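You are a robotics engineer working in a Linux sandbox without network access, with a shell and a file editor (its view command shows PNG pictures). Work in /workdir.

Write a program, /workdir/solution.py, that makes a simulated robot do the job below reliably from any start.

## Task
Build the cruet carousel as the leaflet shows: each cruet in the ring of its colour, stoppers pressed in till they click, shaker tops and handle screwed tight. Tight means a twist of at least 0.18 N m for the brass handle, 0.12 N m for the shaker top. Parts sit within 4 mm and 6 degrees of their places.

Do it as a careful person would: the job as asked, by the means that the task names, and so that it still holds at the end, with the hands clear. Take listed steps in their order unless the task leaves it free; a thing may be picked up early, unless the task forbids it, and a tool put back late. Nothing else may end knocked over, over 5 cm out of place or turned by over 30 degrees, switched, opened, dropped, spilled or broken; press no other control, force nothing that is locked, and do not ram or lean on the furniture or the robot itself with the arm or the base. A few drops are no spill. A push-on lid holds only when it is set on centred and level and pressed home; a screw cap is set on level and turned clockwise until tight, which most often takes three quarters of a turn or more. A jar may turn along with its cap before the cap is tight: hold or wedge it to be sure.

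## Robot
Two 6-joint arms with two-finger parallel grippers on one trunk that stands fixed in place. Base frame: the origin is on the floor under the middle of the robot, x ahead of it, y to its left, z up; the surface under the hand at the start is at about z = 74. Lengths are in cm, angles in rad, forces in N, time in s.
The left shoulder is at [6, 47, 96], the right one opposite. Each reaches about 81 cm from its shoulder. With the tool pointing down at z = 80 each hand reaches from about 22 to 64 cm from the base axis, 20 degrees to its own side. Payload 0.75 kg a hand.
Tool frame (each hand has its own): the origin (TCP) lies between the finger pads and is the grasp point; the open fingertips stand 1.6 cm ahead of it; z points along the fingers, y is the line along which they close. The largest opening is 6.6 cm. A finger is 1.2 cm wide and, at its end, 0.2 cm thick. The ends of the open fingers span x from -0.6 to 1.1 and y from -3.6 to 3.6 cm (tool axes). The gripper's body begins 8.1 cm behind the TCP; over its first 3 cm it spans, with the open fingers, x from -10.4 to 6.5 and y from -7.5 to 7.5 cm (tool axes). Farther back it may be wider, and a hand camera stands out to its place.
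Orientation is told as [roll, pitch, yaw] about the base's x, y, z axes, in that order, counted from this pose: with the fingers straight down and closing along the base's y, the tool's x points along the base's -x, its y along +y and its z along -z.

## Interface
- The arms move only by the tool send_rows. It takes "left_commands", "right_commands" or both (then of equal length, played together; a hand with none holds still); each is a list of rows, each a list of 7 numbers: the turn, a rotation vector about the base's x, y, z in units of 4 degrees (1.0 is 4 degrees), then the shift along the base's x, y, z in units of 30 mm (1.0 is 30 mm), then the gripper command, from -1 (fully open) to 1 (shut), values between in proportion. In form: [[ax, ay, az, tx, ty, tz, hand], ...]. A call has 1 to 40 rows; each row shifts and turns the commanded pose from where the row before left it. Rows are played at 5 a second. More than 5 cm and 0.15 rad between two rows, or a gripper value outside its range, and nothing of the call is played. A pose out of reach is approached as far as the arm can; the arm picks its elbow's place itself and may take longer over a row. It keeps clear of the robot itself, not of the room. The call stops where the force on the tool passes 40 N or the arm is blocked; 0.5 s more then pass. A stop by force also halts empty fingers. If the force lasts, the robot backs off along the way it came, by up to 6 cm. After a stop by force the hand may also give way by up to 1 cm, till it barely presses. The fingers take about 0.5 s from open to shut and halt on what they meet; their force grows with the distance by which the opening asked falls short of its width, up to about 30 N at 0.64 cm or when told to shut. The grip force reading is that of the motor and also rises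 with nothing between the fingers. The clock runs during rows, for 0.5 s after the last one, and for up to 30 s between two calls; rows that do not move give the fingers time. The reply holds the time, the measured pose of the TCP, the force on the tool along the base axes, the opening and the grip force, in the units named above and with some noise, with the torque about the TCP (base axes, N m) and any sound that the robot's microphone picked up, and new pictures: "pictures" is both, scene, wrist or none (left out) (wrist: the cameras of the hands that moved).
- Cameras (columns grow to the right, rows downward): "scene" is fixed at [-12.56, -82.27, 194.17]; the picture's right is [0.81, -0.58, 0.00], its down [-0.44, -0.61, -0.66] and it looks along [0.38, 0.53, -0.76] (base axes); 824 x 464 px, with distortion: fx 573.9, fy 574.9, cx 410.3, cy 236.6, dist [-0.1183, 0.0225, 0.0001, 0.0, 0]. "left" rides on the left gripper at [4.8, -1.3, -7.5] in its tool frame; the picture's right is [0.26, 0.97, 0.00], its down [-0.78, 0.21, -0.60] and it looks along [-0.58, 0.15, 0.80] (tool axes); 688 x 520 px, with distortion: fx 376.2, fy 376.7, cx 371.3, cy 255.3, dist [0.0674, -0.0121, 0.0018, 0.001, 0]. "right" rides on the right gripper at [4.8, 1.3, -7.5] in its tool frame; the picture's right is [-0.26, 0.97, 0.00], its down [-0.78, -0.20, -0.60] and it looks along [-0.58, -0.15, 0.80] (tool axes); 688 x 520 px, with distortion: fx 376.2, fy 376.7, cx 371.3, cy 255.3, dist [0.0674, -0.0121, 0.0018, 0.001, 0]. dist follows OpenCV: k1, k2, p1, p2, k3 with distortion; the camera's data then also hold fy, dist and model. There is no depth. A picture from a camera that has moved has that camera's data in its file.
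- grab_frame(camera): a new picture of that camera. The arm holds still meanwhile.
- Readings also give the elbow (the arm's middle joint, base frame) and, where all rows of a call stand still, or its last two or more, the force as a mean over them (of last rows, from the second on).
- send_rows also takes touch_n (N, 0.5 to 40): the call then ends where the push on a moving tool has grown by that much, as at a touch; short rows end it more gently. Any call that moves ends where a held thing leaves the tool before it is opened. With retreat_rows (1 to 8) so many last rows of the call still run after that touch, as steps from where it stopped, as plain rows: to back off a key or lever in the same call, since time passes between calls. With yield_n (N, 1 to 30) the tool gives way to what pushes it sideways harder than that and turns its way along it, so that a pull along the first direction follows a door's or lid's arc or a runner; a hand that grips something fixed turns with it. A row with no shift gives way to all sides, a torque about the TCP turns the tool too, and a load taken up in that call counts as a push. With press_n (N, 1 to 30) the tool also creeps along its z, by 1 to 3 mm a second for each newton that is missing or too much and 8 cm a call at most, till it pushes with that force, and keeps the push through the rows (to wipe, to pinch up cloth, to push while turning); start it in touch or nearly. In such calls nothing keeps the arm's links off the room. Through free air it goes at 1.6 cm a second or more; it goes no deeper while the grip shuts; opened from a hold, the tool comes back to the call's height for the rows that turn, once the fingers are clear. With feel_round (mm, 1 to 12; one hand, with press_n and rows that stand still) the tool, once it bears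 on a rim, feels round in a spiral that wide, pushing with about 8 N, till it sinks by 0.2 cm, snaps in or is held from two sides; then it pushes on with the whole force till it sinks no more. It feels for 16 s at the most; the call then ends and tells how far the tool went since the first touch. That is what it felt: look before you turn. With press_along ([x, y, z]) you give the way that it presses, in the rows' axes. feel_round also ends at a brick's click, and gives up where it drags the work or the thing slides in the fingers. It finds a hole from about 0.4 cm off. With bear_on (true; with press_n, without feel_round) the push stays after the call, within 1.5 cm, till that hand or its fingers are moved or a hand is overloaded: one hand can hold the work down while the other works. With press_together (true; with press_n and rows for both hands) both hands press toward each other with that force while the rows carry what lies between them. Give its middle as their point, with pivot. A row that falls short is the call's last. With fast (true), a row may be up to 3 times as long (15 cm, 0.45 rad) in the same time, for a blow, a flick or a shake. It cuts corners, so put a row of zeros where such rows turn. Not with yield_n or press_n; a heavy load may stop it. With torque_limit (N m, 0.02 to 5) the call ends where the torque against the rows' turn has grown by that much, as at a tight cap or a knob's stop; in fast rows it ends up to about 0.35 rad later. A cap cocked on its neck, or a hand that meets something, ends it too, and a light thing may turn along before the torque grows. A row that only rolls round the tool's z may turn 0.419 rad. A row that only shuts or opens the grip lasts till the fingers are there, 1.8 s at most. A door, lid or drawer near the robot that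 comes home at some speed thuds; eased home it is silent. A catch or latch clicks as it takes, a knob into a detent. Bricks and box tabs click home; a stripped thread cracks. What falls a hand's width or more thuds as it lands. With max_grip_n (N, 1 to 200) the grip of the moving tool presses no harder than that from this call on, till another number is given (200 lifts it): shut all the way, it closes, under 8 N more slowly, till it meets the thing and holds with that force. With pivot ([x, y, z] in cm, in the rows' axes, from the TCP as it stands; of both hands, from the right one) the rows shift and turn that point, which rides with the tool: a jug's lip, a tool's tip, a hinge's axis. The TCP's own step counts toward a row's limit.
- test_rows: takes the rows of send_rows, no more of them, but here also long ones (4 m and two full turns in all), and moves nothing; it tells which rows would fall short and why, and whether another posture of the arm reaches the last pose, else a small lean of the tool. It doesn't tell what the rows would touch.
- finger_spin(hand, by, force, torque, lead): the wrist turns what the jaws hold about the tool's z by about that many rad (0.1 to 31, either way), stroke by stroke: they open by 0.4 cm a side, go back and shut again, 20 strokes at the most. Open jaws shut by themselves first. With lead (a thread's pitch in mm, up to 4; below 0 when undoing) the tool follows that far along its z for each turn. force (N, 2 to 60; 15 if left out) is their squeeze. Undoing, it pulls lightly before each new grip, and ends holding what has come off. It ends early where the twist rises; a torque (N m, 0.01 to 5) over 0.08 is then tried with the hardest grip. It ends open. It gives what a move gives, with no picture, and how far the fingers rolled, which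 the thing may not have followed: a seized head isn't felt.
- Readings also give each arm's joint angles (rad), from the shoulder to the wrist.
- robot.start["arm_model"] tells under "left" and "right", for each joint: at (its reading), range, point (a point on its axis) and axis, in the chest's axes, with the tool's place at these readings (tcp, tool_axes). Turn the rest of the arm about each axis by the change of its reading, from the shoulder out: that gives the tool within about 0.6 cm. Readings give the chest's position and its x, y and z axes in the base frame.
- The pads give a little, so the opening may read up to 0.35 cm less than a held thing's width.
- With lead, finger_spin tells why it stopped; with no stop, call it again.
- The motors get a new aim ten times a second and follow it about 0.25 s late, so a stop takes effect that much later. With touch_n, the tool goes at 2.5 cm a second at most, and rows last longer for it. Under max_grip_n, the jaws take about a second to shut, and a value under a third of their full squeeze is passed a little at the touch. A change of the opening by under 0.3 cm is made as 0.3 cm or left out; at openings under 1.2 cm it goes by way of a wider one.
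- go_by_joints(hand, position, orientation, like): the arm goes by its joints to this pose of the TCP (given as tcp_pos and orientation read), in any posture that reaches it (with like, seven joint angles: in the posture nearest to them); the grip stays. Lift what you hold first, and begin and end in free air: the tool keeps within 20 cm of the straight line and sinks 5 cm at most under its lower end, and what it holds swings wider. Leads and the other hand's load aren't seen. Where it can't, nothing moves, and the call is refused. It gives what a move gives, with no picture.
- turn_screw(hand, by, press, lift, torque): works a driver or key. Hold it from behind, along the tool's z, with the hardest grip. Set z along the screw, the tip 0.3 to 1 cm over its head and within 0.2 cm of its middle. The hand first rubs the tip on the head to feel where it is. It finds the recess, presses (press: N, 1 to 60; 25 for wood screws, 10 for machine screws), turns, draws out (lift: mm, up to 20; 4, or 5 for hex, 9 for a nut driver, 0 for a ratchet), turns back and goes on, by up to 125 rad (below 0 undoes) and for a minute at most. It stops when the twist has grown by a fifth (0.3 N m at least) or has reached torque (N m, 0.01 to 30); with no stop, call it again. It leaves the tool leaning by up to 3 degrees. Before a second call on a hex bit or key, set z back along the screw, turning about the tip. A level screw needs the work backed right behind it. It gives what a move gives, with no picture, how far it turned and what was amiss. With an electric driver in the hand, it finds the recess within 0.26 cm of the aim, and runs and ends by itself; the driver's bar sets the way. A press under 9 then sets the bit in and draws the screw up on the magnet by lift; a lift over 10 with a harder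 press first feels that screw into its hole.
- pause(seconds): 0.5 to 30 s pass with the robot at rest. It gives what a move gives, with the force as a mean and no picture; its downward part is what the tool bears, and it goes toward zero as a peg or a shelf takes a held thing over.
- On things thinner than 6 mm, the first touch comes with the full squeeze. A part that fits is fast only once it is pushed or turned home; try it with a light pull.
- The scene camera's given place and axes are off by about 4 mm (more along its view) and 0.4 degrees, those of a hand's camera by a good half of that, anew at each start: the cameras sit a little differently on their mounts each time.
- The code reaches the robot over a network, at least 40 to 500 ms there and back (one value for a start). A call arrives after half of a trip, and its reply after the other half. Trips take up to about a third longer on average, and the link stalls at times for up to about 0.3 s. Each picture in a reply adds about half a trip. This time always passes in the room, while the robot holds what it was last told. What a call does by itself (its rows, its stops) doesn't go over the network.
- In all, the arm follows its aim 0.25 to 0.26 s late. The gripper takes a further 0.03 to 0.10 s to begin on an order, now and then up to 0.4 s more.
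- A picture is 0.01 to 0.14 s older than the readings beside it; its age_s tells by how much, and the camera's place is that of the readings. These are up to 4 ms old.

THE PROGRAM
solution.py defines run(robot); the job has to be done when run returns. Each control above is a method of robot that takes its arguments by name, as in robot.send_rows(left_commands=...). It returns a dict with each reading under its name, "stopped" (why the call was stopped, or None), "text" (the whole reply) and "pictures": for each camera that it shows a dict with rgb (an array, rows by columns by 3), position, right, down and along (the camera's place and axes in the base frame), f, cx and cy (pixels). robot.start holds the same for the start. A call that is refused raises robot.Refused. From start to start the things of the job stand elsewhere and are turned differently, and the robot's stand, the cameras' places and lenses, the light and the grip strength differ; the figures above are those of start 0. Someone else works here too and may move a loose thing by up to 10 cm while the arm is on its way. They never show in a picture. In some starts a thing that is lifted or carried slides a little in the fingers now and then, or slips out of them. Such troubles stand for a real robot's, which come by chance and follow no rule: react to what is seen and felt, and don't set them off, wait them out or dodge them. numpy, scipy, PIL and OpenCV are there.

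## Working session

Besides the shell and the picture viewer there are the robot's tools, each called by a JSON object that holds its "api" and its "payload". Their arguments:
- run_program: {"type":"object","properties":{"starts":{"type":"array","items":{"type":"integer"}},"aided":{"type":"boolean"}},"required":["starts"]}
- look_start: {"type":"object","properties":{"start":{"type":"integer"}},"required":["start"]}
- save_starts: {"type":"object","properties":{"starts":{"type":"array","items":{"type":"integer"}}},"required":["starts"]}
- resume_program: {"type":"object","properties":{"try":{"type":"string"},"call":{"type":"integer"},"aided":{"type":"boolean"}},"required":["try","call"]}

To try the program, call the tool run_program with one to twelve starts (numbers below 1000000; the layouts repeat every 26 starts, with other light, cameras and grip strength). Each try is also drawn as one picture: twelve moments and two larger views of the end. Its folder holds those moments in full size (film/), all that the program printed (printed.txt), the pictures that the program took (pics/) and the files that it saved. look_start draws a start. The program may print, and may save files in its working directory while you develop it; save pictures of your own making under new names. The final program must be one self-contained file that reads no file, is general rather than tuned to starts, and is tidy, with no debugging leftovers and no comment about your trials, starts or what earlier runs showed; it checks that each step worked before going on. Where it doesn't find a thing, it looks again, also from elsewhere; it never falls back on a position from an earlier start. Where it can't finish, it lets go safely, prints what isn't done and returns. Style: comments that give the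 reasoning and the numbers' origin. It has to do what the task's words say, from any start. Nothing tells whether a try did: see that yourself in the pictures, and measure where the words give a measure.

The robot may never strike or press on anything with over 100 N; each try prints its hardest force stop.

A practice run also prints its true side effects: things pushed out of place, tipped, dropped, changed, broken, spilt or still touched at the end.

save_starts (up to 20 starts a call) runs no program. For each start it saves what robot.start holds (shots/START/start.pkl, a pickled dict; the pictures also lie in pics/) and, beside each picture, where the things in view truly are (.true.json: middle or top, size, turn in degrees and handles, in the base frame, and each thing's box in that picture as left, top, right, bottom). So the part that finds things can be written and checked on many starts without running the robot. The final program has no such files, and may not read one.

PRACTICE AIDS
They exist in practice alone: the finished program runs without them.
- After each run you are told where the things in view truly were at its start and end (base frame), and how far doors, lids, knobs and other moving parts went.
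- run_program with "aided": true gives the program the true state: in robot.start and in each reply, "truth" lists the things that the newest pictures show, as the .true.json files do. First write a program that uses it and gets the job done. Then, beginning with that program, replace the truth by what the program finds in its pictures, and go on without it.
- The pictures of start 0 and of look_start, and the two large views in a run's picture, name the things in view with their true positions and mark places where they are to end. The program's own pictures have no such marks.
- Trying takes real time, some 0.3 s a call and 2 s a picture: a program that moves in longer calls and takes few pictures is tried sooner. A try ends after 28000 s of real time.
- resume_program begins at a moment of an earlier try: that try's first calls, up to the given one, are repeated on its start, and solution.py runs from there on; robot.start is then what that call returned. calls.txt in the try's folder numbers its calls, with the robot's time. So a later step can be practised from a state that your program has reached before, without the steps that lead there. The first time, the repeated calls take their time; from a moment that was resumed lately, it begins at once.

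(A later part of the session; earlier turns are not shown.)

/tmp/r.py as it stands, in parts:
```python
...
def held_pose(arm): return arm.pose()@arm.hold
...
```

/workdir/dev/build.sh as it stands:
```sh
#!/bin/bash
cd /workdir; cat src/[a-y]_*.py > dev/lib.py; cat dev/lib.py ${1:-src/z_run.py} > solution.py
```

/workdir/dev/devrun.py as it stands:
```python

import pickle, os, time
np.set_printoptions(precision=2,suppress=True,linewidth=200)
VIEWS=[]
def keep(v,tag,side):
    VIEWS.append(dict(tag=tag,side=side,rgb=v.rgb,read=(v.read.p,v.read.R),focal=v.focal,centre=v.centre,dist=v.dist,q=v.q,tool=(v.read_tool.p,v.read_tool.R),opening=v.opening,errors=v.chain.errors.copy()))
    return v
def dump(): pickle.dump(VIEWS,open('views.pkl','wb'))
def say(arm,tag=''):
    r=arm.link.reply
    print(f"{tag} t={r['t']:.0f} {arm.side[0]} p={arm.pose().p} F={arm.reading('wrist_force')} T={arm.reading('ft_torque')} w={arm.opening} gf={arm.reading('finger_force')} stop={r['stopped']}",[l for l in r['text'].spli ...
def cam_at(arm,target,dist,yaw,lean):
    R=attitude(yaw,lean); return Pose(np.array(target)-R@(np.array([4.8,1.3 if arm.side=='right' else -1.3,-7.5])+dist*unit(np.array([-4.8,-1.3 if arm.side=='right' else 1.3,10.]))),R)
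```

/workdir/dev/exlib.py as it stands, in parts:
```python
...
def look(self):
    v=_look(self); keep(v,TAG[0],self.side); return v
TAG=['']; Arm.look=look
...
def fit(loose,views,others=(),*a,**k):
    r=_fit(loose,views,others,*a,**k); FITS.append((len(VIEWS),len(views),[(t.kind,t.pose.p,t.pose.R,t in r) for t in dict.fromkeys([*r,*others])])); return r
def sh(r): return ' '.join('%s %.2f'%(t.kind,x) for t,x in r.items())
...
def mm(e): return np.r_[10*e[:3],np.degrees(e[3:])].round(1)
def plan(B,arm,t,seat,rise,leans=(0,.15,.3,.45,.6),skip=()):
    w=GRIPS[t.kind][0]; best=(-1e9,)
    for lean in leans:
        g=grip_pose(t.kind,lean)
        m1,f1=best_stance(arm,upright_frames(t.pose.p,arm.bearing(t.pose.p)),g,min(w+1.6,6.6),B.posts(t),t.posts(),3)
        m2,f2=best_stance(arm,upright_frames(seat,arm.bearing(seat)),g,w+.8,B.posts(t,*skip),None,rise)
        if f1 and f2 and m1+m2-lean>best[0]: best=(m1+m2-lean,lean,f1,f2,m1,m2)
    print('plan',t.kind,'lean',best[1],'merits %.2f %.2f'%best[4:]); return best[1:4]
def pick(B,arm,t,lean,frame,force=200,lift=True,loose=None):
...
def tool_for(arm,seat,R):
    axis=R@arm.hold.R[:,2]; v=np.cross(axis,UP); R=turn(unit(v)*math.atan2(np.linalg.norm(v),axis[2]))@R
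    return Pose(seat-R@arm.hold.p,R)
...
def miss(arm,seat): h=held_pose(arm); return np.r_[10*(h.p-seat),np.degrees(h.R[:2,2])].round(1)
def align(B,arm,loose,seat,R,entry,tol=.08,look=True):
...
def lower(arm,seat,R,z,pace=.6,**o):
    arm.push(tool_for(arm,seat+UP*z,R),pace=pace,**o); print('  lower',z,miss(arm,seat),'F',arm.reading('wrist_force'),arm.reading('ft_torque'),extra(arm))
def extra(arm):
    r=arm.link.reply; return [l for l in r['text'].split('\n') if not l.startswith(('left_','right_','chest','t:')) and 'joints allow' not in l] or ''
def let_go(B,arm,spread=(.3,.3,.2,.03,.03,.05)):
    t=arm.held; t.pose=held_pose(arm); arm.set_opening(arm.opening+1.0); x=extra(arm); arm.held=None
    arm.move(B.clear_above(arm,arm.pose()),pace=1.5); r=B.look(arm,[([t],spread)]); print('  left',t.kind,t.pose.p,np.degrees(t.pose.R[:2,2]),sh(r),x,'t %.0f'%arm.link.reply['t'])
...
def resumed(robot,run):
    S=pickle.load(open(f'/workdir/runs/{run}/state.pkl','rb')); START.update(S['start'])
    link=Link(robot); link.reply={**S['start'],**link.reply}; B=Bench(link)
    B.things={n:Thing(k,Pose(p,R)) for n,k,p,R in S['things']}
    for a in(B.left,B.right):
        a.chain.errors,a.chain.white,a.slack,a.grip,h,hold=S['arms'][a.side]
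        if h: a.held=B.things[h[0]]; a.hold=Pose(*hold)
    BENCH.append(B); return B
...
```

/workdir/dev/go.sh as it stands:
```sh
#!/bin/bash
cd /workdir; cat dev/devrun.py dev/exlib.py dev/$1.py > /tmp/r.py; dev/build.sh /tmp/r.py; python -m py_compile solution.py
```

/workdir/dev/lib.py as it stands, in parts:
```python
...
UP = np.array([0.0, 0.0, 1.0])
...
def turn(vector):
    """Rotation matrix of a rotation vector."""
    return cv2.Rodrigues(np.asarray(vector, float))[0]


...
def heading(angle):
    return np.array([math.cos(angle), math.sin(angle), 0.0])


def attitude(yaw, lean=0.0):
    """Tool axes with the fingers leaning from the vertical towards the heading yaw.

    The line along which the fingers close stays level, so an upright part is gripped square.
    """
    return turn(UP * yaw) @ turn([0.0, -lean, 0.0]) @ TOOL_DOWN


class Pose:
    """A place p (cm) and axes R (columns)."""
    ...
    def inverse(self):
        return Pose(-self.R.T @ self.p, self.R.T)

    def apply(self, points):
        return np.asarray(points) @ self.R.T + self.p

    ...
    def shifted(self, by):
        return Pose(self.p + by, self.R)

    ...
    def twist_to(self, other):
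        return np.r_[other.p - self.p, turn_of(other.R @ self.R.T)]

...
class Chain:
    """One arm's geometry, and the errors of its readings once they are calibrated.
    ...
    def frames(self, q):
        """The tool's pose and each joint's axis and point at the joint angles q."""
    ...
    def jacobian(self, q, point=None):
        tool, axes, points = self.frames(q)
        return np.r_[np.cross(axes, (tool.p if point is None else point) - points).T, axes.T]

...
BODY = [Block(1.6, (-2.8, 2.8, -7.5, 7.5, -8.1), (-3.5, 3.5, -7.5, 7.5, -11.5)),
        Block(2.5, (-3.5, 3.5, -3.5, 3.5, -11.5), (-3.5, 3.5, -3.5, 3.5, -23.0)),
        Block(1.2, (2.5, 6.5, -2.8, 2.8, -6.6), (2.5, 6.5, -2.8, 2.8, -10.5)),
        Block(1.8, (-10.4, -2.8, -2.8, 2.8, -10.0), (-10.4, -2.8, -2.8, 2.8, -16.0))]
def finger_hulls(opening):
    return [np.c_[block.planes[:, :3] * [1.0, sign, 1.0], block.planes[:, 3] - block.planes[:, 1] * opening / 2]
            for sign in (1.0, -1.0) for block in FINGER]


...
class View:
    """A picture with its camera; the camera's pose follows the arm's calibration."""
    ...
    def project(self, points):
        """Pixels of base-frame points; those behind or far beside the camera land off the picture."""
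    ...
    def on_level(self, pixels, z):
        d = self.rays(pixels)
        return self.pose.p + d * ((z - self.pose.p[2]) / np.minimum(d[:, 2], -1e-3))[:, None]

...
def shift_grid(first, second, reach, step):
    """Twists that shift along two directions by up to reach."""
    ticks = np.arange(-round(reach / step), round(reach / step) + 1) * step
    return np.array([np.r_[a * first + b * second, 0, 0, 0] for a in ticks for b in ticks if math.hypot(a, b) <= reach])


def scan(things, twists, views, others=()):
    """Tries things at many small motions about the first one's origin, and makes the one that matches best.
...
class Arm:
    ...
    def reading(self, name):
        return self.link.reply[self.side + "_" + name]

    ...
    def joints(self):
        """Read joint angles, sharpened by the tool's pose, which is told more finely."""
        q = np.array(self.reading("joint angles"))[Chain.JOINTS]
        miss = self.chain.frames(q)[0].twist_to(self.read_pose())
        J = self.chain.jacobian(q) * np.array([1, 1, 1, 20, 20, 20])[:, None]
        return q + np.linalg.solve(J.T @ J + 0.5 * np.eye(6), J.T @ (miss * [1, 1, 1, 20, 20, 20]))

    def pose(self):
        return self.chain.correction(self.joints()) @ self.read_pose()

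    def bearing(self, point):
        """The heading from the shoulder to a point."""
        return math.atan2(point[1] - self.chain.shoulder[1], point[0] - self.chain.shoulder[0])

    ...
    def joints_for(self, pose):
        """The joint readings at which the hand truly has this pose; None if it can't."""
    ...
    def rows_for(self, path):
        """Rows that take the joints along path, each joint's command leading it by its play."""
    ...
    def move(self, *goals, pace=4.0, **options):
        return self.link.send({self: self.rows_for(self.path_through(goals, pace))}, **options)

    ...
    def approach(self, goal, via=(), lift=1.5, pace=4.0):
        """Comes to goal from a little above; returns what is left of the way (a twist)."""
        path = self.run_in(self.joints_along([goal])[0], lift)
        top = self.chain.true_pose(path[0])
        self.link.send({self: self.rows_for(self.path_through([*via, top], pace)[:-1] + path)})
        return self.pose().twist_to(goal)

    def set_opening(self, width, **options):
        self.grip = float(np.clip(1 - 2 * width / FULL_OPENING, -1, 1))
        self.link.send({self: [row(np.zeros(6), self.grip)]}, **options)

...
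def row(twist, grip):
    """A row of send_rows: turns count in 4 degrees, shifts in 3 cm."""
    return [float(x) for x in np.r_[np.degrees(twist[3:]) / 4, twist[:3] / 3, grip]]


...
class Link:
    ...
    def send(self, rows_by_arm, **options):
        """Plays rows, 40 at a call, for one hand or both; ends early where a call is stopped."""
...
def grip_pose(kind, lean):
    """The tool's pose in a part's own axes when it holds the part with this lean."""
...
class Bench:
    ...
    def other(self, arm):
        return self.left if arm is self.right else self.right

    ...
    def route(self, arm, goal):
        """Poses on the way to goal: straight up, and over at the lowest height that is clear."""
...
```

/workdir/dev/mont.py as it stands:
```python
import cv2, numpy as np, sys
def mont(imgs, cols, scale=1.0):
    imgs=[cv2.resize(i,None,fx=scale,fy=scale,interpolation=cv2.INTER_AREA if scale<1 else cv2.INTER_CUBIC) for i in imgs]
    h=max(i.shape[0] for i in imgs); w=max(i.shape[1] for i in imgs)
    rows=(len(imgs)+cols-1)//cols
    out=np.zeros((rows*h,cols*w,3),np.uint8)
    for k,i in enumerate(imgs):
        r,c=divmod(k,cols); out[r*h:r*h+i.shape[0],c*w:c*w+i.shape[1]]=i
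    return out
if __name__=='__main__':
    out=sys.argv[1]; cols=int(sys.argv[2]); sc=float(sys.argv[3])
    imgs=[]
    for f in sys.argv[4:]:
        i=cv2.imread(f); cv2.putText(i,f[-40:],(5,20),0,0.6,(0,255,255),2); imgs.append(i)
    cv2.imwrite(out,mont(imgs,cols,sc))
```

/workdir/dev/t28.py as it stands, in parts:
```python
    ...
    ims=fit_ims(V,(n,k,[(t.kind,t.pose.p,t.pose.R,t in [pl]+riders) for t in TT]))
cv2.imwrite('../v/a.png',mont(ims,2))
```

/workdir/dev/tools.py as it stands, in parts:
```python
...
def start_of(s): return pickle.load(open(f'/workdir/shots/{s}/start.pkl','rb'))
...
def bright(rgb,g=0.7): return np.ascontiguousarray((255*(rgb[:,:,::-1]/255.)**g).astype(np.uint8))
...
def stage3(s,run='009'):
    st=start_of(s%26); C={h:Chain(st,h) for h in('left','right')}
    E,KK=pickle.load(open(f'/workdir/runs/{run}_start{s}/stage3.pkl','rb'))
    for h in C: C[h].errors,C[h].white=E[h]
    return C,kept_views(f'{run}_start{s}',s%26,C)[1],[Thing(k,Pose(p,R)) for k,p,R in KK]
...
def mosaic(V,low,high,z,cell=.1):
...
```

View /workdir/v/a.png

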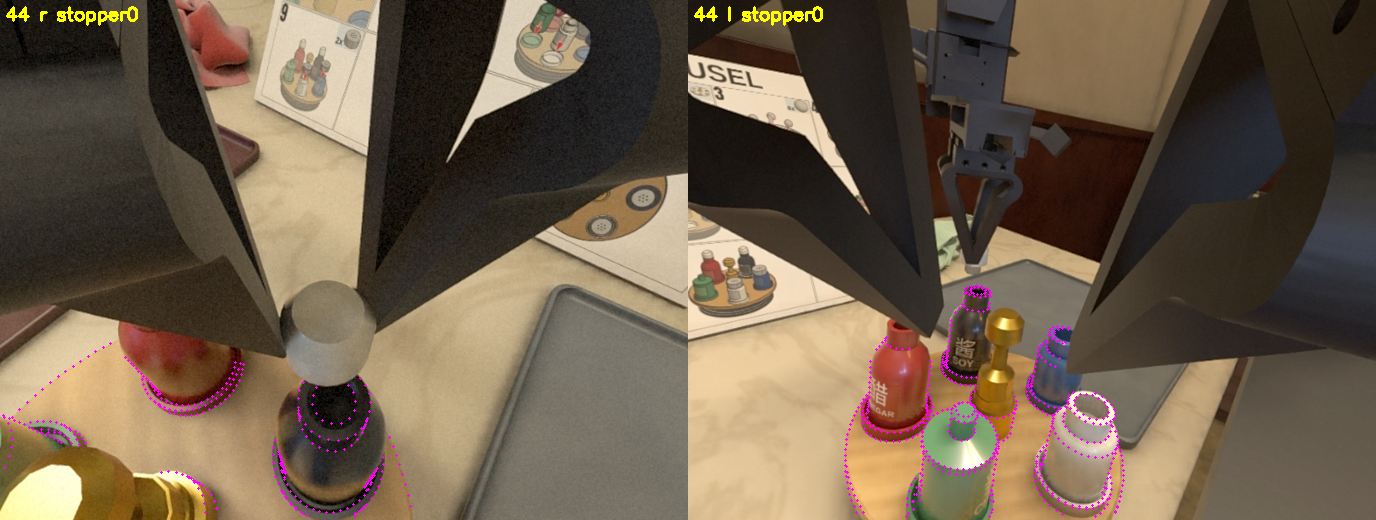

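```bash
cd /workdir; cat >> dev/exlib.py <<'E'
X_,Y_=np.eye(3)[:2]
def views_of(B,arm):
    views=[arm.look()]
    if B.observer is B.other(arm):
        views.append(B.observer.look()); views[1].other_hands.append((views[0].tool,finger_hulls(arm.opening)+[b.planes for b in BODY]))
    return views
def look2(B,arm,group,host):
    vs=views_of(B,arm); T=B.things.values(); t=arm.held; h0=arm.hold; p0=host.pose.p
    if t: t.pose=vs[0].tool@arm.hold
    scan(group,np.outer(np.arange(-.3,.3,.008),[0,0,0,0,0,1]),vs,T); fit([(group,(.1,.1,.05,.01,.01,.02))],vs,T,(4,3),vs[0])
    scan([host],shift_grid(X_,Y_,.35,.07),vs,T)
    if t: scan([t],shift_grid(vs[0].tool.R[:,0],vs[0].tool.R[:,2],.4,.07),vs,T)
    r=fit([([host],(.1,.1,.05,.01,.01,0))]+([([t],(.1,.1,.1,.03,.03,0))] if t else []),vs,T,(4,3,2,2),vs[0])
    if t: arm.hold=vs[0].tool.inverse()@t.pose
    print('  look',sh(r),'target',10*(host.pose.p-p0),'hold',mm(h0.twist_to(arm.hold)) if t else '')
STIFF=np.array([43,265,227,10.4,37,10.4])
def bear(arm,goal,force):
    q=arm.joints_for(goal); lead=arm.chain.jacobian(q)[:3].T@(-UP*force/100)/STIFF
    a=arm.joints()+arm.strain
    st=arm.link.send({arm:arm.rows_for([a+(q+lead-a)*s for s in(.33,.67,1)])+[row(np.zeros(6),arm.grip)]*2})
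    if not st: arm.strain=arm.aim-arm.joints()
    J=arm.chain.jacobian(arm.joints()); F=np.array(arm.reading('wrist_force'))
    return np.degrees(arm.strain),J[:3].T@F/100+J[3:].T@np.array(arm.reading('ft_torque'))
E
cat > dev/ex15.py <<'E'
def go(robot):
    B=resumed(robot,'019_start1'); T=B.things; L,R=B.left,B.right; link=B.link; B.observer=L
    stack=[T[n] for n in('platter','foot','collar','handle','soy','vinegar','chilli','salt','pepper','lid')]
    TAG[0]='stopper'; h=T['soy']; t=R.held; seat=lambda: h.pose.apply(UP*6.72); Rr=R.pose().R
    R.move(R.pose().shifted(UP*1.5))
    goal=tool_for(R,seat()+UP*1.9,Rr); R.approach(goal); look2(B,R,stack,h)
    for k in range(4):
        align(B,R,None,seat,Rr,.9,tol=.1,look=False); lower(R,seat(),Rr,.45)
        if miss(R,seat())[2]<7.8: break
    for f in range(3,40,3):
        s,tau=bear(R,tool_for(R,seat()+UP*miss(R,seat())[2]/10,Rr),f); print(f,miss(R,seat()),s,tau,R.reading('wrist_force'),extra(R))
        if 'click' in link.reply['text'] or link.reply['stopped']: break
    bear(R,tool_for(R,seat()+UP*miss(R,seat())[2]/10,Rr),0); print(miss(R,seat()))
    look2(B,R,stack,h); print(miss(R,seat()))
    let_go(B,R); stack.append(t); print(10*(t.pose.p-seat()))
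    TAG[0]='top'; t=T['top0']; h=T['pepper']; seat=lambda: h.pose.apply(UP*4.66); B.observer=None
    lean,f1,f2=plan(B,R,t,seat(),3,leans=(0,),skip=(h,)); pick(B,R,t,lean,f1); B.observer=L; Rr=(f2@grip_pose(t.kind,lean)).R
    goal=tool_for(R,seat()+UP*2.4,Rr); R.approach(goal,via=B.route(R,goal.shifted(UP*1.5))); look2(B,R,stack,h)
    align(B,R,None,seat,Rr,1.34,tol=.1,look=False)
    for z in(1.0,.6,.2,-.2): lower(R,seat(),Rr,z)
    look2(B,R,stack,h); print(miss(R,seat()))
E
dev/go.sh ex15
```

```text
(no output)
```

{"api": "resume_program", "payload": {"try": "019_start1", "call": 515}}

```text
start 1: the program ran to its end; ended at 819 s after 42 calls; force stops 1, the hardest at 40 N; side effects: tt salt top is still touched; picture: runs/021_start1/film.png
truly, at the start (base frame, cm): carousel foot middle [36.4, -3.1, 78.6], turned 101.0 degrees; ball cage middle [48.6, -39.0, 75.4], turned -90.0 degrees; steel ball middle [33.0, 38.5, 75.5], turned 161.0 degrees; steel ball middle [28.9, 33.7, 75.5], turned -120.0 degrees; steel ball middle [26.3, 28.8, 75.5], turned -90.0 degrees; steel ball middle [26.3, 24.2, 75.5], turned -90.0 degrees; steel ball middle [26.3, 19.6, 75.5], turned -90.0 degrees; steel ball middle [26.3, 15.0, 75.5], turned -90.0 degrees; bamboo platter middle [43.3, 22.7, 76.1], turned -90.0 degrees; brass collar middle [39.4, 38.8, 74.9], turned -94.0 degrees; soy bottle middle [51.9, -27.0, 78.3], turned 170.0 degrees; vinegar bottle middle [37.8, -43.1, 78.3], turned 108.0 degrees; chilli pot middle [44.3, -20.3, 76.9], turned -90.0 degrees; chilli pot lid middle [38.9, -28.9, 75.9], turned -105.0 degrees; salt shaker middle [45.1, -28.9, 77.5], turned 72.0 degrees; pepper shaker middle [37.8, -18.7, 77.5], turned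 8.0 degrees
truly, at the end (base frame, cm): carousel foot middle [31.3, -5.6, 78.6], turned 100.0 degrees; ball cage middle [31.3, -5.5, 76.5], turned -45.0 degrees; bamboo platter middle [31.3, -5.5, 79.2], turned -119.0 degrees; brass collar middle [31.3, -5.6, 81.3], turned -162.0 degrees; soy bottle middle [37.2, -8.8, 82.4], turned -150.0 degrees; vinegar bottle middle [36.3, -1.0, 82.4], turned -173.0 degrees; chilli pot middle [28.4, 0.5, 81.0], turned -60.0 degrees; chilli pot lid middle [28.5, 0.5, 84.1], turned -70.0 degrees; salt shaker middle [24.5, -6.4, 81.6], turned 98.0 degrees; pepper shaker middle [30.1, -12.1, 81.6], turned 21.0 degrees; brass handle middle [31.3, -5.6, 84.8], turned 169.0 degrees; bottle stopper middle [31.1, -18.4, 75.7], turned -45.0 degrees; bottle stopper middle [37.2, -8.8, 86.5], turned 47.0 degrees; shaker top middle [30.0, -12.0, 84.6], turned 139.0 degrees; shaker top middle [26.7, -40.9, 75.3], turned -113.0 degrees; cruet tray middle [39.8, -31.5, 74.6], turned -90.0 degrees
0.12  0.95  0.55 -0.12  0.36 -0.13] [-0.03 -8.69 -6.24 -0.1  -0.8  -0.03] [3.8, 4.3, 17.2] 
12 [ 1.  -0.7 -1.3 -0.2  0. ] [0.06 1.36 0.71 0.12 0.05 0.35] [-0.68 -8.92 -4.64 -0.25  0.32 -0.01] [-0.1, -2.3, 18.1] 
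15 [ 0.4 -1.3 -2.3  0.   0.2] [ 0.08  1.55  0.93  0.01 -0.14 -0.34] [ -0.37 -10.97  -7.06   0.07  -0.37   0.02] [3.1, 2.6, 22.2] ['heard: snap']
18 [ 1.3 -0.6 -2.5 -0.1 -0.2] [ 0.17  2.02  1.04 -0.15  0.17  0.77] [ -0.23 -13.12  -7.83   0.01   0.09  -0.04] [2.0, 1.5, 27.1] 
21 [ 1.  -1.3 -2.5 -0.3  0.2] [ 0.03  2.35  1.27  0.22 -0.06 -0.24] [ -0.55 -13.63  -8.05  -0.04  -0.18   0.  ] [1.7, 0.3, 27.3] 
24 [ 0.8 -1.2 -2.6 -0.  -0.1] [ 0.18  2.67  1.45 -0.21 -0.06  0.21] [ -0.15 -15.26  -9.43   0.13  -0.34   0.04] [2.5, 2.6, 30.8] 
27 [ 1.3 -1.  -3.4 -0.4  0. ] [0.05 2.99 1.52 0.13 0.22 0.03] [ -0.2  -16.87 -10.31   0.09  -0.38  -0.01] [2.5, 2.3, 33.9] 
30 [ 0.7 -1.7 -4.4 -0.2  0.1] [0.08 3.35 1.62 0.05 0.09 0.08] [ -0.02 -18.41 -11.06   0.06  -0.24  -0.03] [2.0, 2.2, 37.2] 
33 [ 0.9 -1.3 -3.9 -0.2  0. ] [0. 0. 0. 0. 0. 0.] [-0.07 -1.58 -0.4  -0.01  0.2   0.03] [-1.5, -1.9, 3.0] ['stops so far: 1, the hardest at 40 N', 'stopped in row 3 (right hand): the force on the tool passed its limit at 40 N (the readings are from after the stop); the commanded pose is now the measured one']
[ 0.8 -0.7 -2.1 -0.2  0.1]
  look soy 0.50 stopper 0.59 target [-0.45 -0.42  0.42] hold [ 0.1  0.1 -2.4 -0.5  0.4  0. ]
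[ 0.4  0.2 -0.1  0.5  0.1]
  left stopper [37.9  -9.22 85.28] [ 0.45 -0.42] stopper 0.63 ['stops so far: 1, the hardest at 40 N'] t 796
[-1.26  0.32 -1.28]
plan top lean 0 merits 1.24 1.24
pick top moved [ 0.53 -0.    0.  ] 0.53 appr [1.5 1.2 1.2] desc [ 2.1 -1.4 -3.4] fin [1.7 0.5 0.3] w 3.27
  held top 0.35 [-0.3 -0.9 -0.4 -3.9  0.8  0. ] w 3.27
  look pepper 0.40 top 0.43 target [-0.59 -1.32  0.08] hold [ 1.3  0.1 -0.6  0.5 -0.5  0. ]
  appr [-0.5 -0.2 17.4 -0.1  0.3]
  lower 1.0 [ 0.2  0.1 10.2  0.1 -0.3] F [0.3, 0.6, 2.7] [-0.18, 0.06, 0.04] ['stops so far: 1, the hardest at 40 N']
  lower 0.6 [ 0.6 -0.7  6.1 -0.1 -0.2] F [0.5, 1.4, 3.3] [-0.11, 0.16, -0.02] ['stops so far: 1, the hardest at 40 N']
  lower 0.2 [ 0.6  0.6  5.1 -0.2 -0.3] F [-2.1, -2.0, 8.9] [-0.17, 0.31, -0.01] ['stops so far: 1, the hardest at 40 N']
  lower -0.2 [ 2.   1.9  5.  -0.4 -0.6] F [-1.3, -2.4, 14.6] [-0.12, 0.29, 0.0] ['stops so far: 1, the hardest at 40 N']
  look pepper 0.35 top 0.34 target [ 3.7  -0.12  0.03] hold [-1.1 -0.3 -0.8 -0.   1.4 -0.1]
[-0.7  2.4  5.8  0.4  0.5]
```

```bash
cd /workdir; tail -1 runs/021_start1/calls.txt
cat > dev/ex16.py <<'E'
def tr(B):
    B.observer.look(); d={}
    for t in B.link.reply['truth']['things'] if isinstance(B.link.reply['truth'],dict) else B.link.reply['truth']:
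        if t['name'] in('pepper shaker','shaker top','bamboo platter') and t['centre'][2]>77: d[t['name'][:6]]=([round(x,2) for x in t['centre']],[v for k,v in t.items() if 'turn' in k or 'yaw' in k])
    return d
def go(robot):
    B=resumed(robot,'021_start1'); T=B.things; L,R=B.left,B.right; link=B.link; B.observer=L; TAG[0]='screw'
    h=T['pepper']; seat=lambda: h.pose.apply(UP*4.66); Rr=R.pose().R
    g=R.pose(); bear(R,g,0.); print(R.reading('wrist_force'),np.degrees(R.joints()),tr(B))
    def roll(a,n,**o):
        q0=R.joints()[5]; link.send({R:[row(np.r_[0,0,0,0,0,a/n],R.grip)]*n+[row(np.zeros(6),R.grip)]*2},**o); return np.degrees(R.joints()[5]-q0)
    for k in range(3):
        R.set_opening(4.3); roll(2.4 if k else 1.2,7); R.set_opening(0,max_grip_n=200)
        for i in range(4):
            d=roll(-.6,3); print('%.0f'%d,'z %.1f'%miss(R,seat())[2],R.reading('ft_torque')[2],R.reading('wrist_force')[2],R.opening,tr(B),[x for x in extra(R) if 'heard' in x])
E
dev/go.sh ex16
```

```text
557 819.1 s grab_frame
```

{"api": "resume_program", "payload": {"try": "021_start1", "call": 557, "aided": true}}

```text
start 1: the program ran to its end; ended at 864 s after 35 calls; force stops 1, the hardest at 40 N; side effects: tt pepper is still touched; picture: runs/022_start1/film.png
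truly, at the start (base frame, cm): carousel foot middle [36.4, -3.1, 78.6], turned 101.0 degrees; ball cage middle [48.6, -39.0, 75.4], turned -90.0 degrees; steel ball middle [33.0, 38.5, 75.5], turned 161.0 degrees; steel ball middle [28.9, 33.7, 75.5], turned -120.0 degrees; steel ball middle [26.3, 28.8, 75.5], turned -90.0 degrees; steel ball middle [26.3, 24.2, 75.5], turned -90.0 degrees; steel ball middle [26.3, 19.6, 75.5], turned -90.0 degrees; steel ball middle [26.3, 15.0, 75.5], turned -90.0 degrees; bamboo platter middle [43.3, 22.7, 76.1], turned -90.0 degrees; brass collar middle [39.4, 38.8, 74.9], turned -94.0 degrees; soy bottle middle [51.9, -27.0, 78.3], turned 170.0 degrees; vinegar bottle middle [37.8, -43.1, 78.3], turned 108.0 degrees; chilli pot middle [44.3, -20.3, 76.9], turned -90.0 degrees; chilli pot lid middle [38.9, -28.9, 75.9], turned -105.0 degrees; salt shaker middle [45.1, -28.9, 77.5], turned 72.0 degrees; pepper shaker middle [37.8, -18.7, 77.5], turned 8.0 degrees
truly, at the end (base frame, cm): carousel foot middle [31.3, -5.6, 78.6], turned 100.0 degrees; ball cage middle [31.3, -5.5, 76.5], turned -45.0 degrees; bamboo platter middle [31.3, -5.6, 79.2], turned -121.0 degrees; brass collar middle [31.3, -5.6, 81.3], turned -160.0 degrees; soy bottle middle [37.1, -9.1, 82.4], turned -152.0 degrees; vinegar bottle middle [36.4, -1.2, 82.4], turned -174.0 degrees; chilli pot middle [28.6, 0.6, 81.0], turned -62.0 degrees; chilli pot lid middle [28.7, 0.6, 84.1], turned -72.0 degrees; salt shaker middle [24.4, -6.2, 81.6], turned 96.0 degrees; pepper shaker middle [29.6, -12.1, 82.1], turned -27.0 degrees; brass handle middle [31.3, -5.6, 84.8], turned 171.0 degrees; bottle stopper middle [31.1, -18.4, 75.7], turned -45.0 degrees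; bottle stopper middle [37.1, -9.1, 86.6], turned 45.0 degrees; shaker top middle [29.5, -12.2, 85.0], turned 90.0 degrees; shaker top middle [26.7, -40.9, 75.3], turned -113.0 degrees; cruet tray middle [39.8, -31.5, 74.6], turned -90.0 degrees
[-0.7, -0.8, 15.1] [56.06 23.19 98.99 -3.41 59.23  4.08] {'bamboo': ([31.3, -5.5, 79.2], [-119.0]), 'pepper': ([30.1, -12.1, 81.6], [21.0]), 'shaker': ([30.0, -11.9, 84.6], [138.0])}
35 z -5.4 0.03 -0.8 3.84 {'bamboo': ([31.3, -5.7, 79.2], [-120.0]), 'pepper': ([30.0, -12.4, 82.1], [-13.0]), 'shaker': ([29.9, -12.4, 85.1], [104.0])} []
34 z -5.1 0.05 -0.8 3.84 {'bamboo': ([31.3, -5.7, 79.2], [-120.0]), 'pepper': ([29.7, -12.4, 82.2], [-47.0]), 'shaker': ([29.6, -12.4, 85.1], [71.0])} []
33 z -5.1 0.05 0.9 3.84 {'bamboo': ([31.3, -5.7, 79.2], [-120.0]), 'pepper': ([29.6, -12.3, 82.2], [-82.0]), 'shaker': ([29.5, -12.4, 85.1], [36.0])} []
33 z -5.8 0.07 -0.3 3.84 {'bamboo': ([31.2, -5.6, 79.2], [-121.0]), 'pepper': ([29.5, -12.2, 82.1], [-116.0]), 'shaker': ([29.4, -12.2, 85.1], [1.0])} []
35 z -6.8 -0.02 -0.4 3.84 {'bamboo': ([31.3, -5.7, 79.2], [-120.0]), 'pepper': ([30.0, -12.4, 82.1], [-149.0]), 'shaker': ([29.9, -12.4, 85.0], [-32.0])} []
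34 z -5.8 0.03 0.5 3.84 {'bamboo': ([31.3, -5.7, 79.2], [-120.0]), 'pepper': ([29.7, -12.3, 82.2], [177.0]), 'shaker': ([29.7, -12.4, 85.1], [-66.0])} []
33 z -5.7 0.05 -0.3 3.84 {'bamboo': ([31.3, -5.6, 79.2], [-120.0]), 'pepper': ([29.7, -12.3, 82.2], [142.0]), 'shaker': ([29.6, -12.3, 85.1], [-100.0])} []
32 z -5.7 0.03 -0.3 3.84 {'bamboo': ([31.3, -5.6, 79.2], [-120.0]), 'pepper': ([29.7, -12.2, 82.2], [108.0]), 'shaker': ([29.6, -12.2, 85.2], [-134.0])} []
35 z -7.5 0.0 -1.2 3.87 {'bamboo': ([31.3, -5.7, 79.2], [-121.0]), 'pepper': ([29.9, -12.4, 81.9], [75.0]), 'shaker': ([29.9, -12.5, 84.9], [-167.0])} []
34 z -5.7 0.04 -0.8 3.87 {'bamboo': ([31.3, -5.7, 79.2], [-121.0]), 'pepper': ([29.7, -12.3, 82.1], [41.0]), 'shaker': ([29.7, -12.4, 85.1], [159.0])} []
33 z -5.7 0.07 -0.6 3.87 {'bamboo': ([31.3, -5.6, 79.2], [-121.0]), 'pepper': ([29.6, -12.2, 82.1], [7.0]), 'shaker': ([29.5, -12.3, 85.1], [125.0])} []
33 z -6.2 0.05 0.3 3.87 {'bamboo': ([31.3, -5.6, 79.2], [-121.0]), 'pepper': ([29.6, -12.1, 82.1], [-27.0]), 'shaker': ([29.5, -12.2, 85.0], [90.0])} []
```

```bash
cd /workdir; cat >> dev/exlib.py <<'E'
def relax(a):
    q=a.joints(); tw=a.chain.frames(q+a.slack+a.strain)[0].twist_to(a.chain.frames(q)[0]); a.slack,a.strain=np.zeros(6),np.zeros(6)
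    a.link.send({a:[row(tw/2,a.grip)]*2})
E
sed -i 's/g=R.pose(); bear(R,g,0.);/relax(R);/' dev/ex16.py; dev/go.sh ex16
```

```text
(no output)
```

{"api": "resume_program", "payload": {"try": "021_start1", "call": 557, "aided": true}}

```text
start 1: the program ran to its end; ended at 864 s after 35 calls; force stops 0; side effects: tt salt top is still touched; picture: runs/023_start1/film.png
truly, at the start (base frame, cm): carousel foot middle [36.4, -3.1, 78.6], turned 101.0 degrees; ball cage middle [48.6, -39.0, 75.4], turned -90.0 degrees; steel ball middle [33.0, 38.5, 75.5], turned 161.0 degrees; steel ball middle [28.9, 33.7, 75.5], turned -120.0 degrees; steel ball middle [26.3, 28.8, 75.5], turned -90.0 degrees; steel ball middle [26.3, 24.2, 75.5], turned -90.0 degrees; steel ball middle [26.3, 19.6, 75.5], turned -90.0 degrees; steel ball middle [26.3, 15.0, 75.5], turned -90.0 degrees; bamboo platter middle [43.3, 22.7, 76.1], turned -90.0 degrees; brass collar middle [39.4, 38.8, 74.9], turned -94.0 degrees; soy bottle middle [51.9, -27.0, 78.3], turned 170.0 degrees; vinegar bottle middle [37.8, -43.1, 78.3], turned 108.0 degrees; chilli pot middle [44.3, -20.3, 76.9], turned -90.0 degrees; chilli pot lid middle [38.9, -28.9, 75.9], turned -105.0 degrees; salt shaker middle [45.1, -28.9, 77.5], turned 72.0 degrees; pepper shaker middle [37.8, -18.7, 77.5], turned 8.0 degrees
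truly, at the end (base frame, cm): carousel foot middle [31.3, -5.6, 78.6], turned 100.0 degrees; ball cage middle [31.4, -5.5, 76.5], turned -46.0 degrees; bamboo platter middle [31.3, -5.5, 79.2], turned -121.0 degrees; brass collar middle [31.3, -5.6, 81.3], turned -159.0 degrees; soy bottle middle [37.1, -9.0, 82.4], turned -155.0 degrees; vinegar bottle middle [36.5, -1.0, 82.4], turned 180.0 degrees; chilli pot middle [28.7, 0.8, 81.0], turned -64.0 degrees; chilli pot lid middle [28.7, 0.8, 84.1], turned -73.0 degrees; salt shaker middle [24.5, -6.1, 81.6], turned 97.0 degrees; pepper shaker middle [29.7, -12.0, 82.0], turned -22.0 degrees; brass handle middle [31.3, -5.6, 84.8], turned 171.0 degrees; bottle stopper middle [31.1, -18.4, 75.7], turned -45.0 degrees; bottle stopper middle [37.1, -9.0, 86.5], turned 42.0 degrees; shaker top middle [29.7, -12.0, 85.0], turned 99.0 degrees; shaker top middle [26.7, -40.9, 75.3], turned -113.0 degrees; cruet tray middle [39.8, -31.5, 74.6], turned -90.0 degrees
[-0.2, -0.4, 1.1] [56.04 23.19 98.92 -3.32 59.57  3.83] {'bamboo': ([31.3, -5.6, 79.2], [-119.0]), 'pepper': ([30.1, -12.1, 81.7], [21.0]), 'shaker': ([30.0, -12.0, 84.6], [139.0])}
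35 z 3.9 -0.02 -0.6 3.27 {'bamboo': ([31.3, -5.7, 79.2], [-116.0]), 'pepper': ([30.3, -12.5, 81.8], [-12.0]), 'shaker': ([30.2, -12.6, 84.8], [109.0])} []
35 z 7.5 -0.02 -0.9 3.27 {'bamboo': ([31.3, -5.6, 79.2], [-116.0]), 'pepper': ([30.1, -12.5, 82.2], [-46.0]), 'shaker': ([30.0, -12.5, 85.1], [75.0])} []
33 z 6.6 0.0 -0.2 3.27 {'bamboo': ([31.2, -5.6, 79.2], [-119.0]), 'pepper': ([29.7, -12.2, 82.1], [-80.0]), 'shaker': ([29.6, -12.2, 85.0], [41.0])} []
33 z 6.4 0.05 1.3 3.27 {'bamboo': ([31.2, -5.5, 79.2], [-121.0]), 'pepper': ([29.6, -12.0, 82.1], [-114.0]), 'shaker': ([29.6, -12.0, 85.0], [7.0])} []
36 z 4.2 -0.01 -1.5 3.27 {'bamboo': ([31.2, -5.6, 79.2], [-114.0]), 'pepper': ([30.4, -12.4, 81.9], [-146.0]), 'shaker': ([30.2, -12.5, 84.9], [-23.0])} []
34 z 7.7 0.02 -0.4 3.27 {'bamboo': ([31.2, -5.6, 79.2], [-115.0]), 'pepper': ([30.1, -12.4, 82.2], [-180.0]), 'shaker': ([30.0, -12.4, 85.2], [-58.0])} []
34 z 7.2 -0.03 -1.0 3.27 {'bamboo': ([31.2, -5.6, 79.2], [-117.0]), 'pepper': ([29.9, -12.1, 82.2], [146.0]), 'shaker': ([29.9, -12.1, 85.1], [-92.0])} []
33 z 6.6 0.08 0.0 3.27 {'bamboo': ([31.2, -5.6, 79.2], [-118.0]), 'pepper': ([29.9, -12.1, 82.1], [112.0]), 'shaker': ([29.8, -12.0, 85.1], [-126.0])} []
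35 z 3.0 0.0 1.4 3.27 {'bamboo': ([31.3, -5.6, 79.2], [-117.0]), 'pepper': ([30.2, -12.5, 81.7], [80.0]), 'shaker': ([30.1, -12.5, 84.7], [-158.0])} []
34 z 7.3 0.05 -0.6 3.27 {'bamboo': ([31.2, -5.6, 79.2], [-117.0]), 'pepper': ([29.9, -12.4, 82.1], [46.0]), 'shaker': ([29.8, -12.5, 85.1], [168.0])} []
34 z 7.0 0.03 -0.5 3.27 {'bamboo': ([31.2, -5.6, 79.2], [-120.0]), 'pepper': ([29.6, -12.2, 82.1], [11.0]), 'shaker': ([29.6, -12.2, 85.1], [133.0])} []
33 z 6.3 0.03 2.1 3.27 {'bamboo': ([31.3, -5.5, 79.2], [-121.0]), 'pepper': ([29.7, -12.0, 82.0], [-22.0]), 'shaker': ([29.7, -12.0, 85.0], [99.0])} []
```

```bash
cd /workdir; ls runs/023_start1/film | head -20; cd dev; cat > t29.py <<'E'
from tools import *
st=start_of(1)
for h in('left','right'):
    c=Chain(st,h); print(h,c.limits.T,c.tool.p,c.points,c.axes)
im=cv2.imread('../runs/023_start1/film.png'); print(im.shape)
E
python t29.py
```

```text
00_819s.png
01_819s.png
02_819s.png
03_863s.png
04_863s.png
05_863s.png
06_863s.png
07_863s.png
08_863s.png
09_864s.png
10_864s.png
11_864s.png
left [[-3.05 -1.82  0.03 -3.05 -1.83 -3.05]
 [ 3.05  1.22  3.11  3.05  2.2   3.05]] [ 11.94  46.98 175.96] [[  6.    46.98  91.19]
 [  6.    46.98  95.99]
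 [ 11.95  46.97 125.99]
 [ 11.95  46.98 145.99]
 [ 11.95  46.98 155.99]
 [ 11.96  46.97 166.46]] [[ 0.  0. -1.]
 [ 0.  1.  0.]
 [ 0.  1. -0.]
 [-0. -0. -1.]
 [ 0.  1. -0.]
 [-0.  0. -1.]]
right [[-3.05 -1.82  0.03 -3.05 -1.83 -3.05]
 [ 3.05  1.22  3.11  3.05  2.2   3.05]] [ 11.95 -47.02 175.96] [[  6.   -47.02  91.18]
 [  6.   -47.02  95.99]
 [ 11.96 -47.02 125.99]
 [ 11.96 -47.02 145.98]
 [ 11.96 -47.02 155.99]
 [ 11.95 -47.02 166.46]] [[ 0.  0.  1.]
 [ 0.  1.  0.]
 [ 0.  1. -0.]
 [ 0.  0.  1.]
 [ 0.  1. -0.]
 [ 0.  0.  1.]]
(1000, 1280, 3)
```

View /workdir/runs/023_start1/film.png

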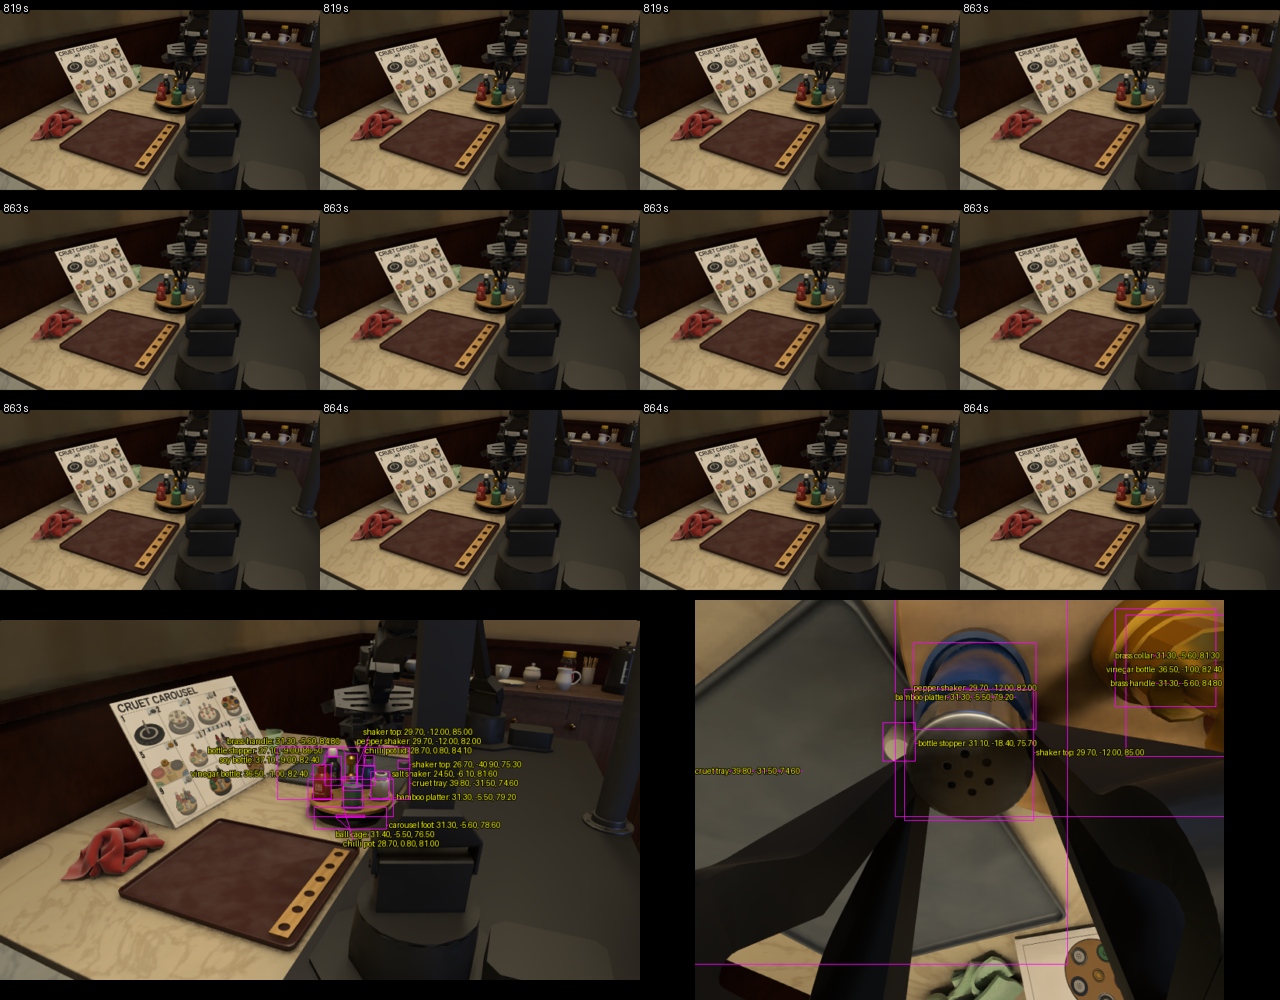

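```bash
cd /workdir/dev; cat > t29.py <<'E'
from tools import *
ims=[]
for s in(0,3):
    st=start_of(s); p=st['pictures']['scene']; c=Chain(st,'left'); v=View(p,c,np.zeros(6),c.tool,6.6)
    k=3; im=cv2.resize(bright(v.rgb,.5),None,fx=k,fy=k,interpolation=cv2.INTER_CUBIC)
    for y in(47,-47):
        for z in(74,78,82,86,96):
            u=(v.project(np.array([[6,y,z]]))[0]+.5)*k; cv2.circle(im,tuple(u.astype(int)),2,(0,255,255),-1); cv2.putText(im,str(z),tuple(u.astype(int)+[5,0]),0,.4,(0,255,255))
        for u in (v.project(np.array([[6,y,74]+9*heading(a) for a in np.arange(0,6.28,.2)]))+.5)*k: cv2.circle(im,tuple(u.astype(int)),1,(255,0,255),-1)
    for x in(0,10,20):
        for u in (v.project(np.array([[x,y,74] for y in range(-50,51,5)]))+.5)*k: cv2.circle(im,tuple(u.astype(int)),1,(0,255,0),-1)
    ims.append(im[380:1392,300:1400])
cv2.imwrite('../v/a.png',cv2.resize(np.hstack(ims),None,fx=.65,fy=.65,interpolation=cv2.INTER_AREA))
E
python t29.py
```

```text
(no output)
```

View /workdir/v/a.png

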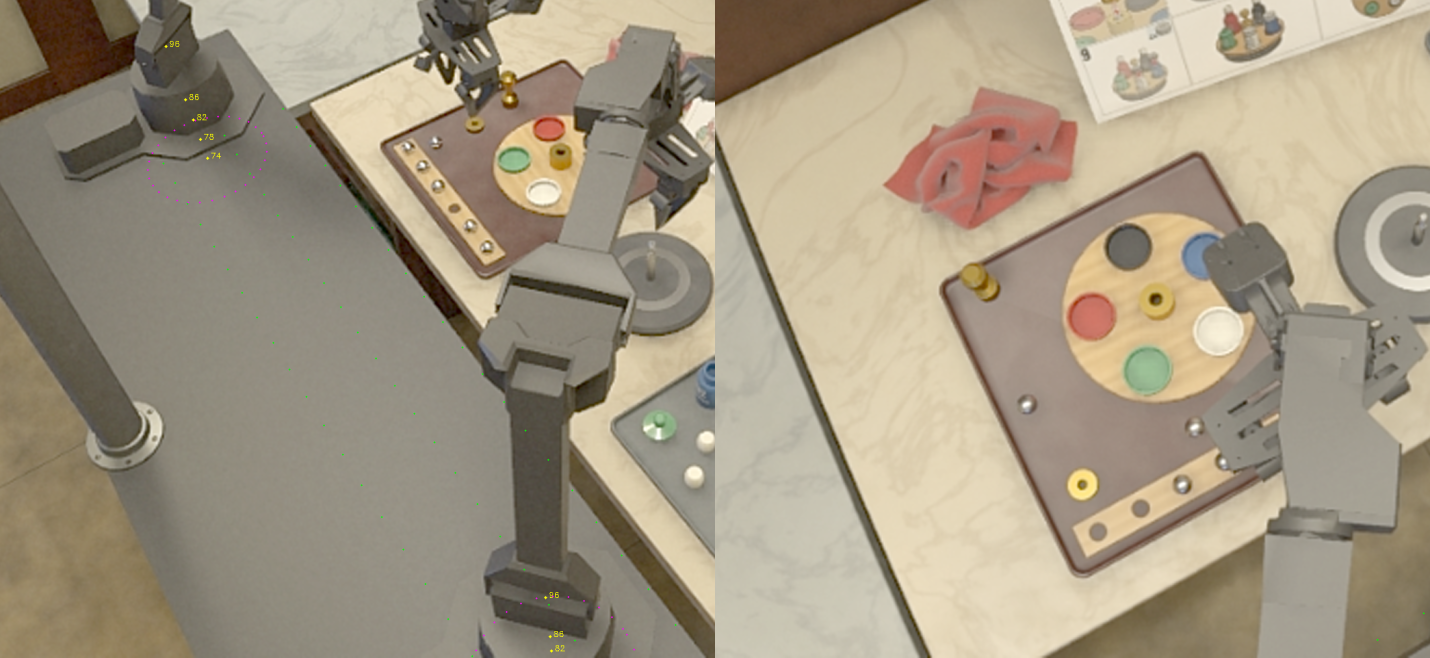

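```bash
cd /workdir/dev; cat > t29.py <<'E'
from tools import *
st=start_of(0); c=Chain(st,'left'); v=View(st['pictures']['scene'],c,np.zeros(6),c.tool,6.6)
P=(np.array([[228,31],[470,350],[640,590],[110,470],[0,185],[185,160],[245,140]])/.65+[300,380])/3-.5
for z in(81,83.3): print(z,v.on_level(P,z)[:,:2].ravel())
C,V,K=stage3(1); ims=[]
for z in(74,81,83.3): ims.append(mosaic(V,(5,-50),(32,50),z,.1)[0])
cv2.imwrite('../v/a.png',np.vstack(ims))
E
python t29.py
```

```text
81 [ 18.43  64.3   18.67 -10.35  17.35 -46.7  -24.    -0.61 -21.99  52.52   2.07  41.05  10.81  39.64]
83.3 [ 17.8   61.32  18.03 -11.81  16.74 -47.42 -23.77  -2.27 -21.8   49.78   1.78  38.55  10.33  37.16]
```

View /workdir/v/a.png

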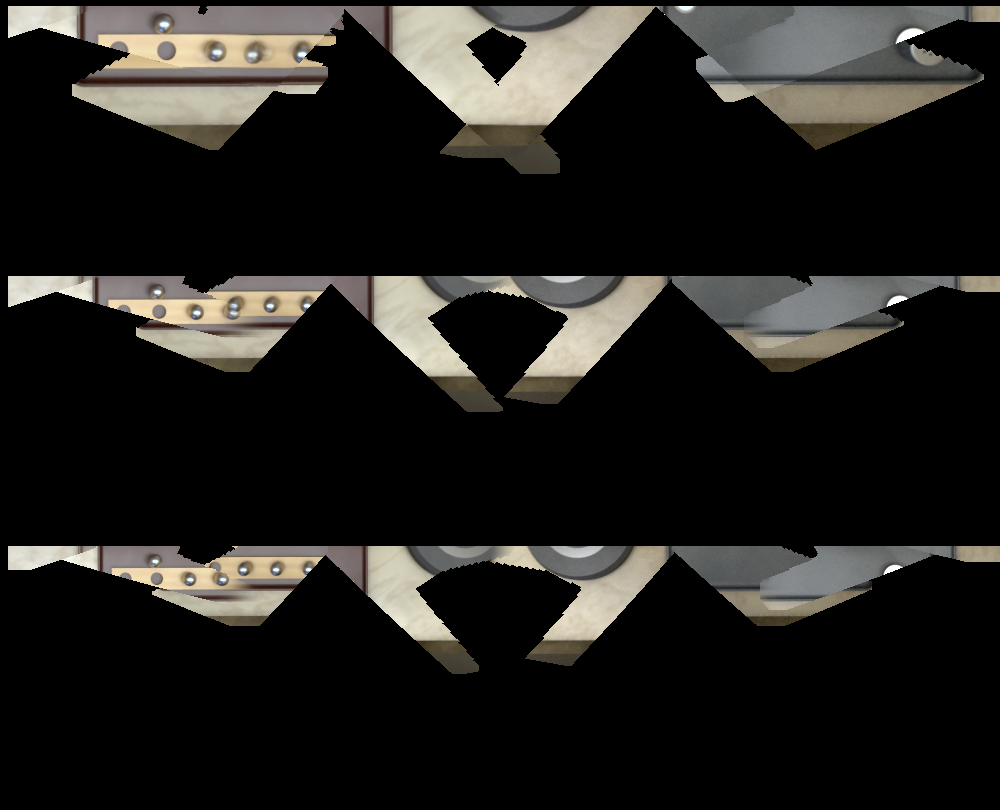

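```bash
cd /workdir
cat > dev/ex17.py <<'E'
def tr(B):
    B.observer.look(); d={}
    for t in B.link.reply['truth']['things'] if isinstance(B.link.reply['truth'],dict) else B.link.reply['truth']:
        if t['name'] in('pepper shaker','shaker top','bamboo platter') and t['centre'][2]>77: d[t['name'][:1]]=[v for k,v in t.items() if 'turn' in k or 'yaw' in k][0],t['centre'][2]
    return d
def stroke(a,start,c,angles,force):
    path=[]
    for x in angles:
        R=turn(UP*x); q=a.joints_for(Pose(c-R@c,R)@start); path.append(q+a.chain.jacobian(q)[:3].T@(-UP*force/100)/STIFF)
    if not a.link.send({a:a.rows_for(path)+[row(np.zeros(6),a.grip)]*2}): a.strain=a.aim-a.joints()
def go(robot):
    B=resumed(robot,'021_start1'); T=B.things; L,R=B.left,B.right; link=B.link; B.observer=L; TAG[0]='screw'
    h=T['pepper']; seat=lambda: h.pose.apply(UP*4.66); Rr=R.pose().R
    relax(R); print(tr(B)); R.set_opening(4.3); c=held_pose(R).p
    P=Pose([c[0],c[1],h.pose.p[2]+5.17+.25+1.6],attitude(R.bearing(c)))
    for f in(6,11,11,16,16,21):
        stroke(R,P,c,[1.4],0); R.set_opening(0,max_grip_n=200); S=R.pose(); S=Pose([c[0],c[1],S.p[2]],P.R)
        bear(R,Pose(S.p,turn(UP*1.4)@P.R),f)
        for i in range(4):
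            S.p[2]=R.pose().p[2]
            stroke(R,S,c,np.linspace(1.4-.7*i,.7-.7*i,6)[1:],f); print(f,'%.1f'%(10*(R.pose().p[2]-P.p[2])),R.reading('ft_torque')[2],R.reading('wrist_force')[2],tr(B),[x for x in extra(R) if 'heard' in x] or '')
        relax(R); R.set_opening(4.3)
E
dev/go.sh ex17
```

```text
(no output)
```

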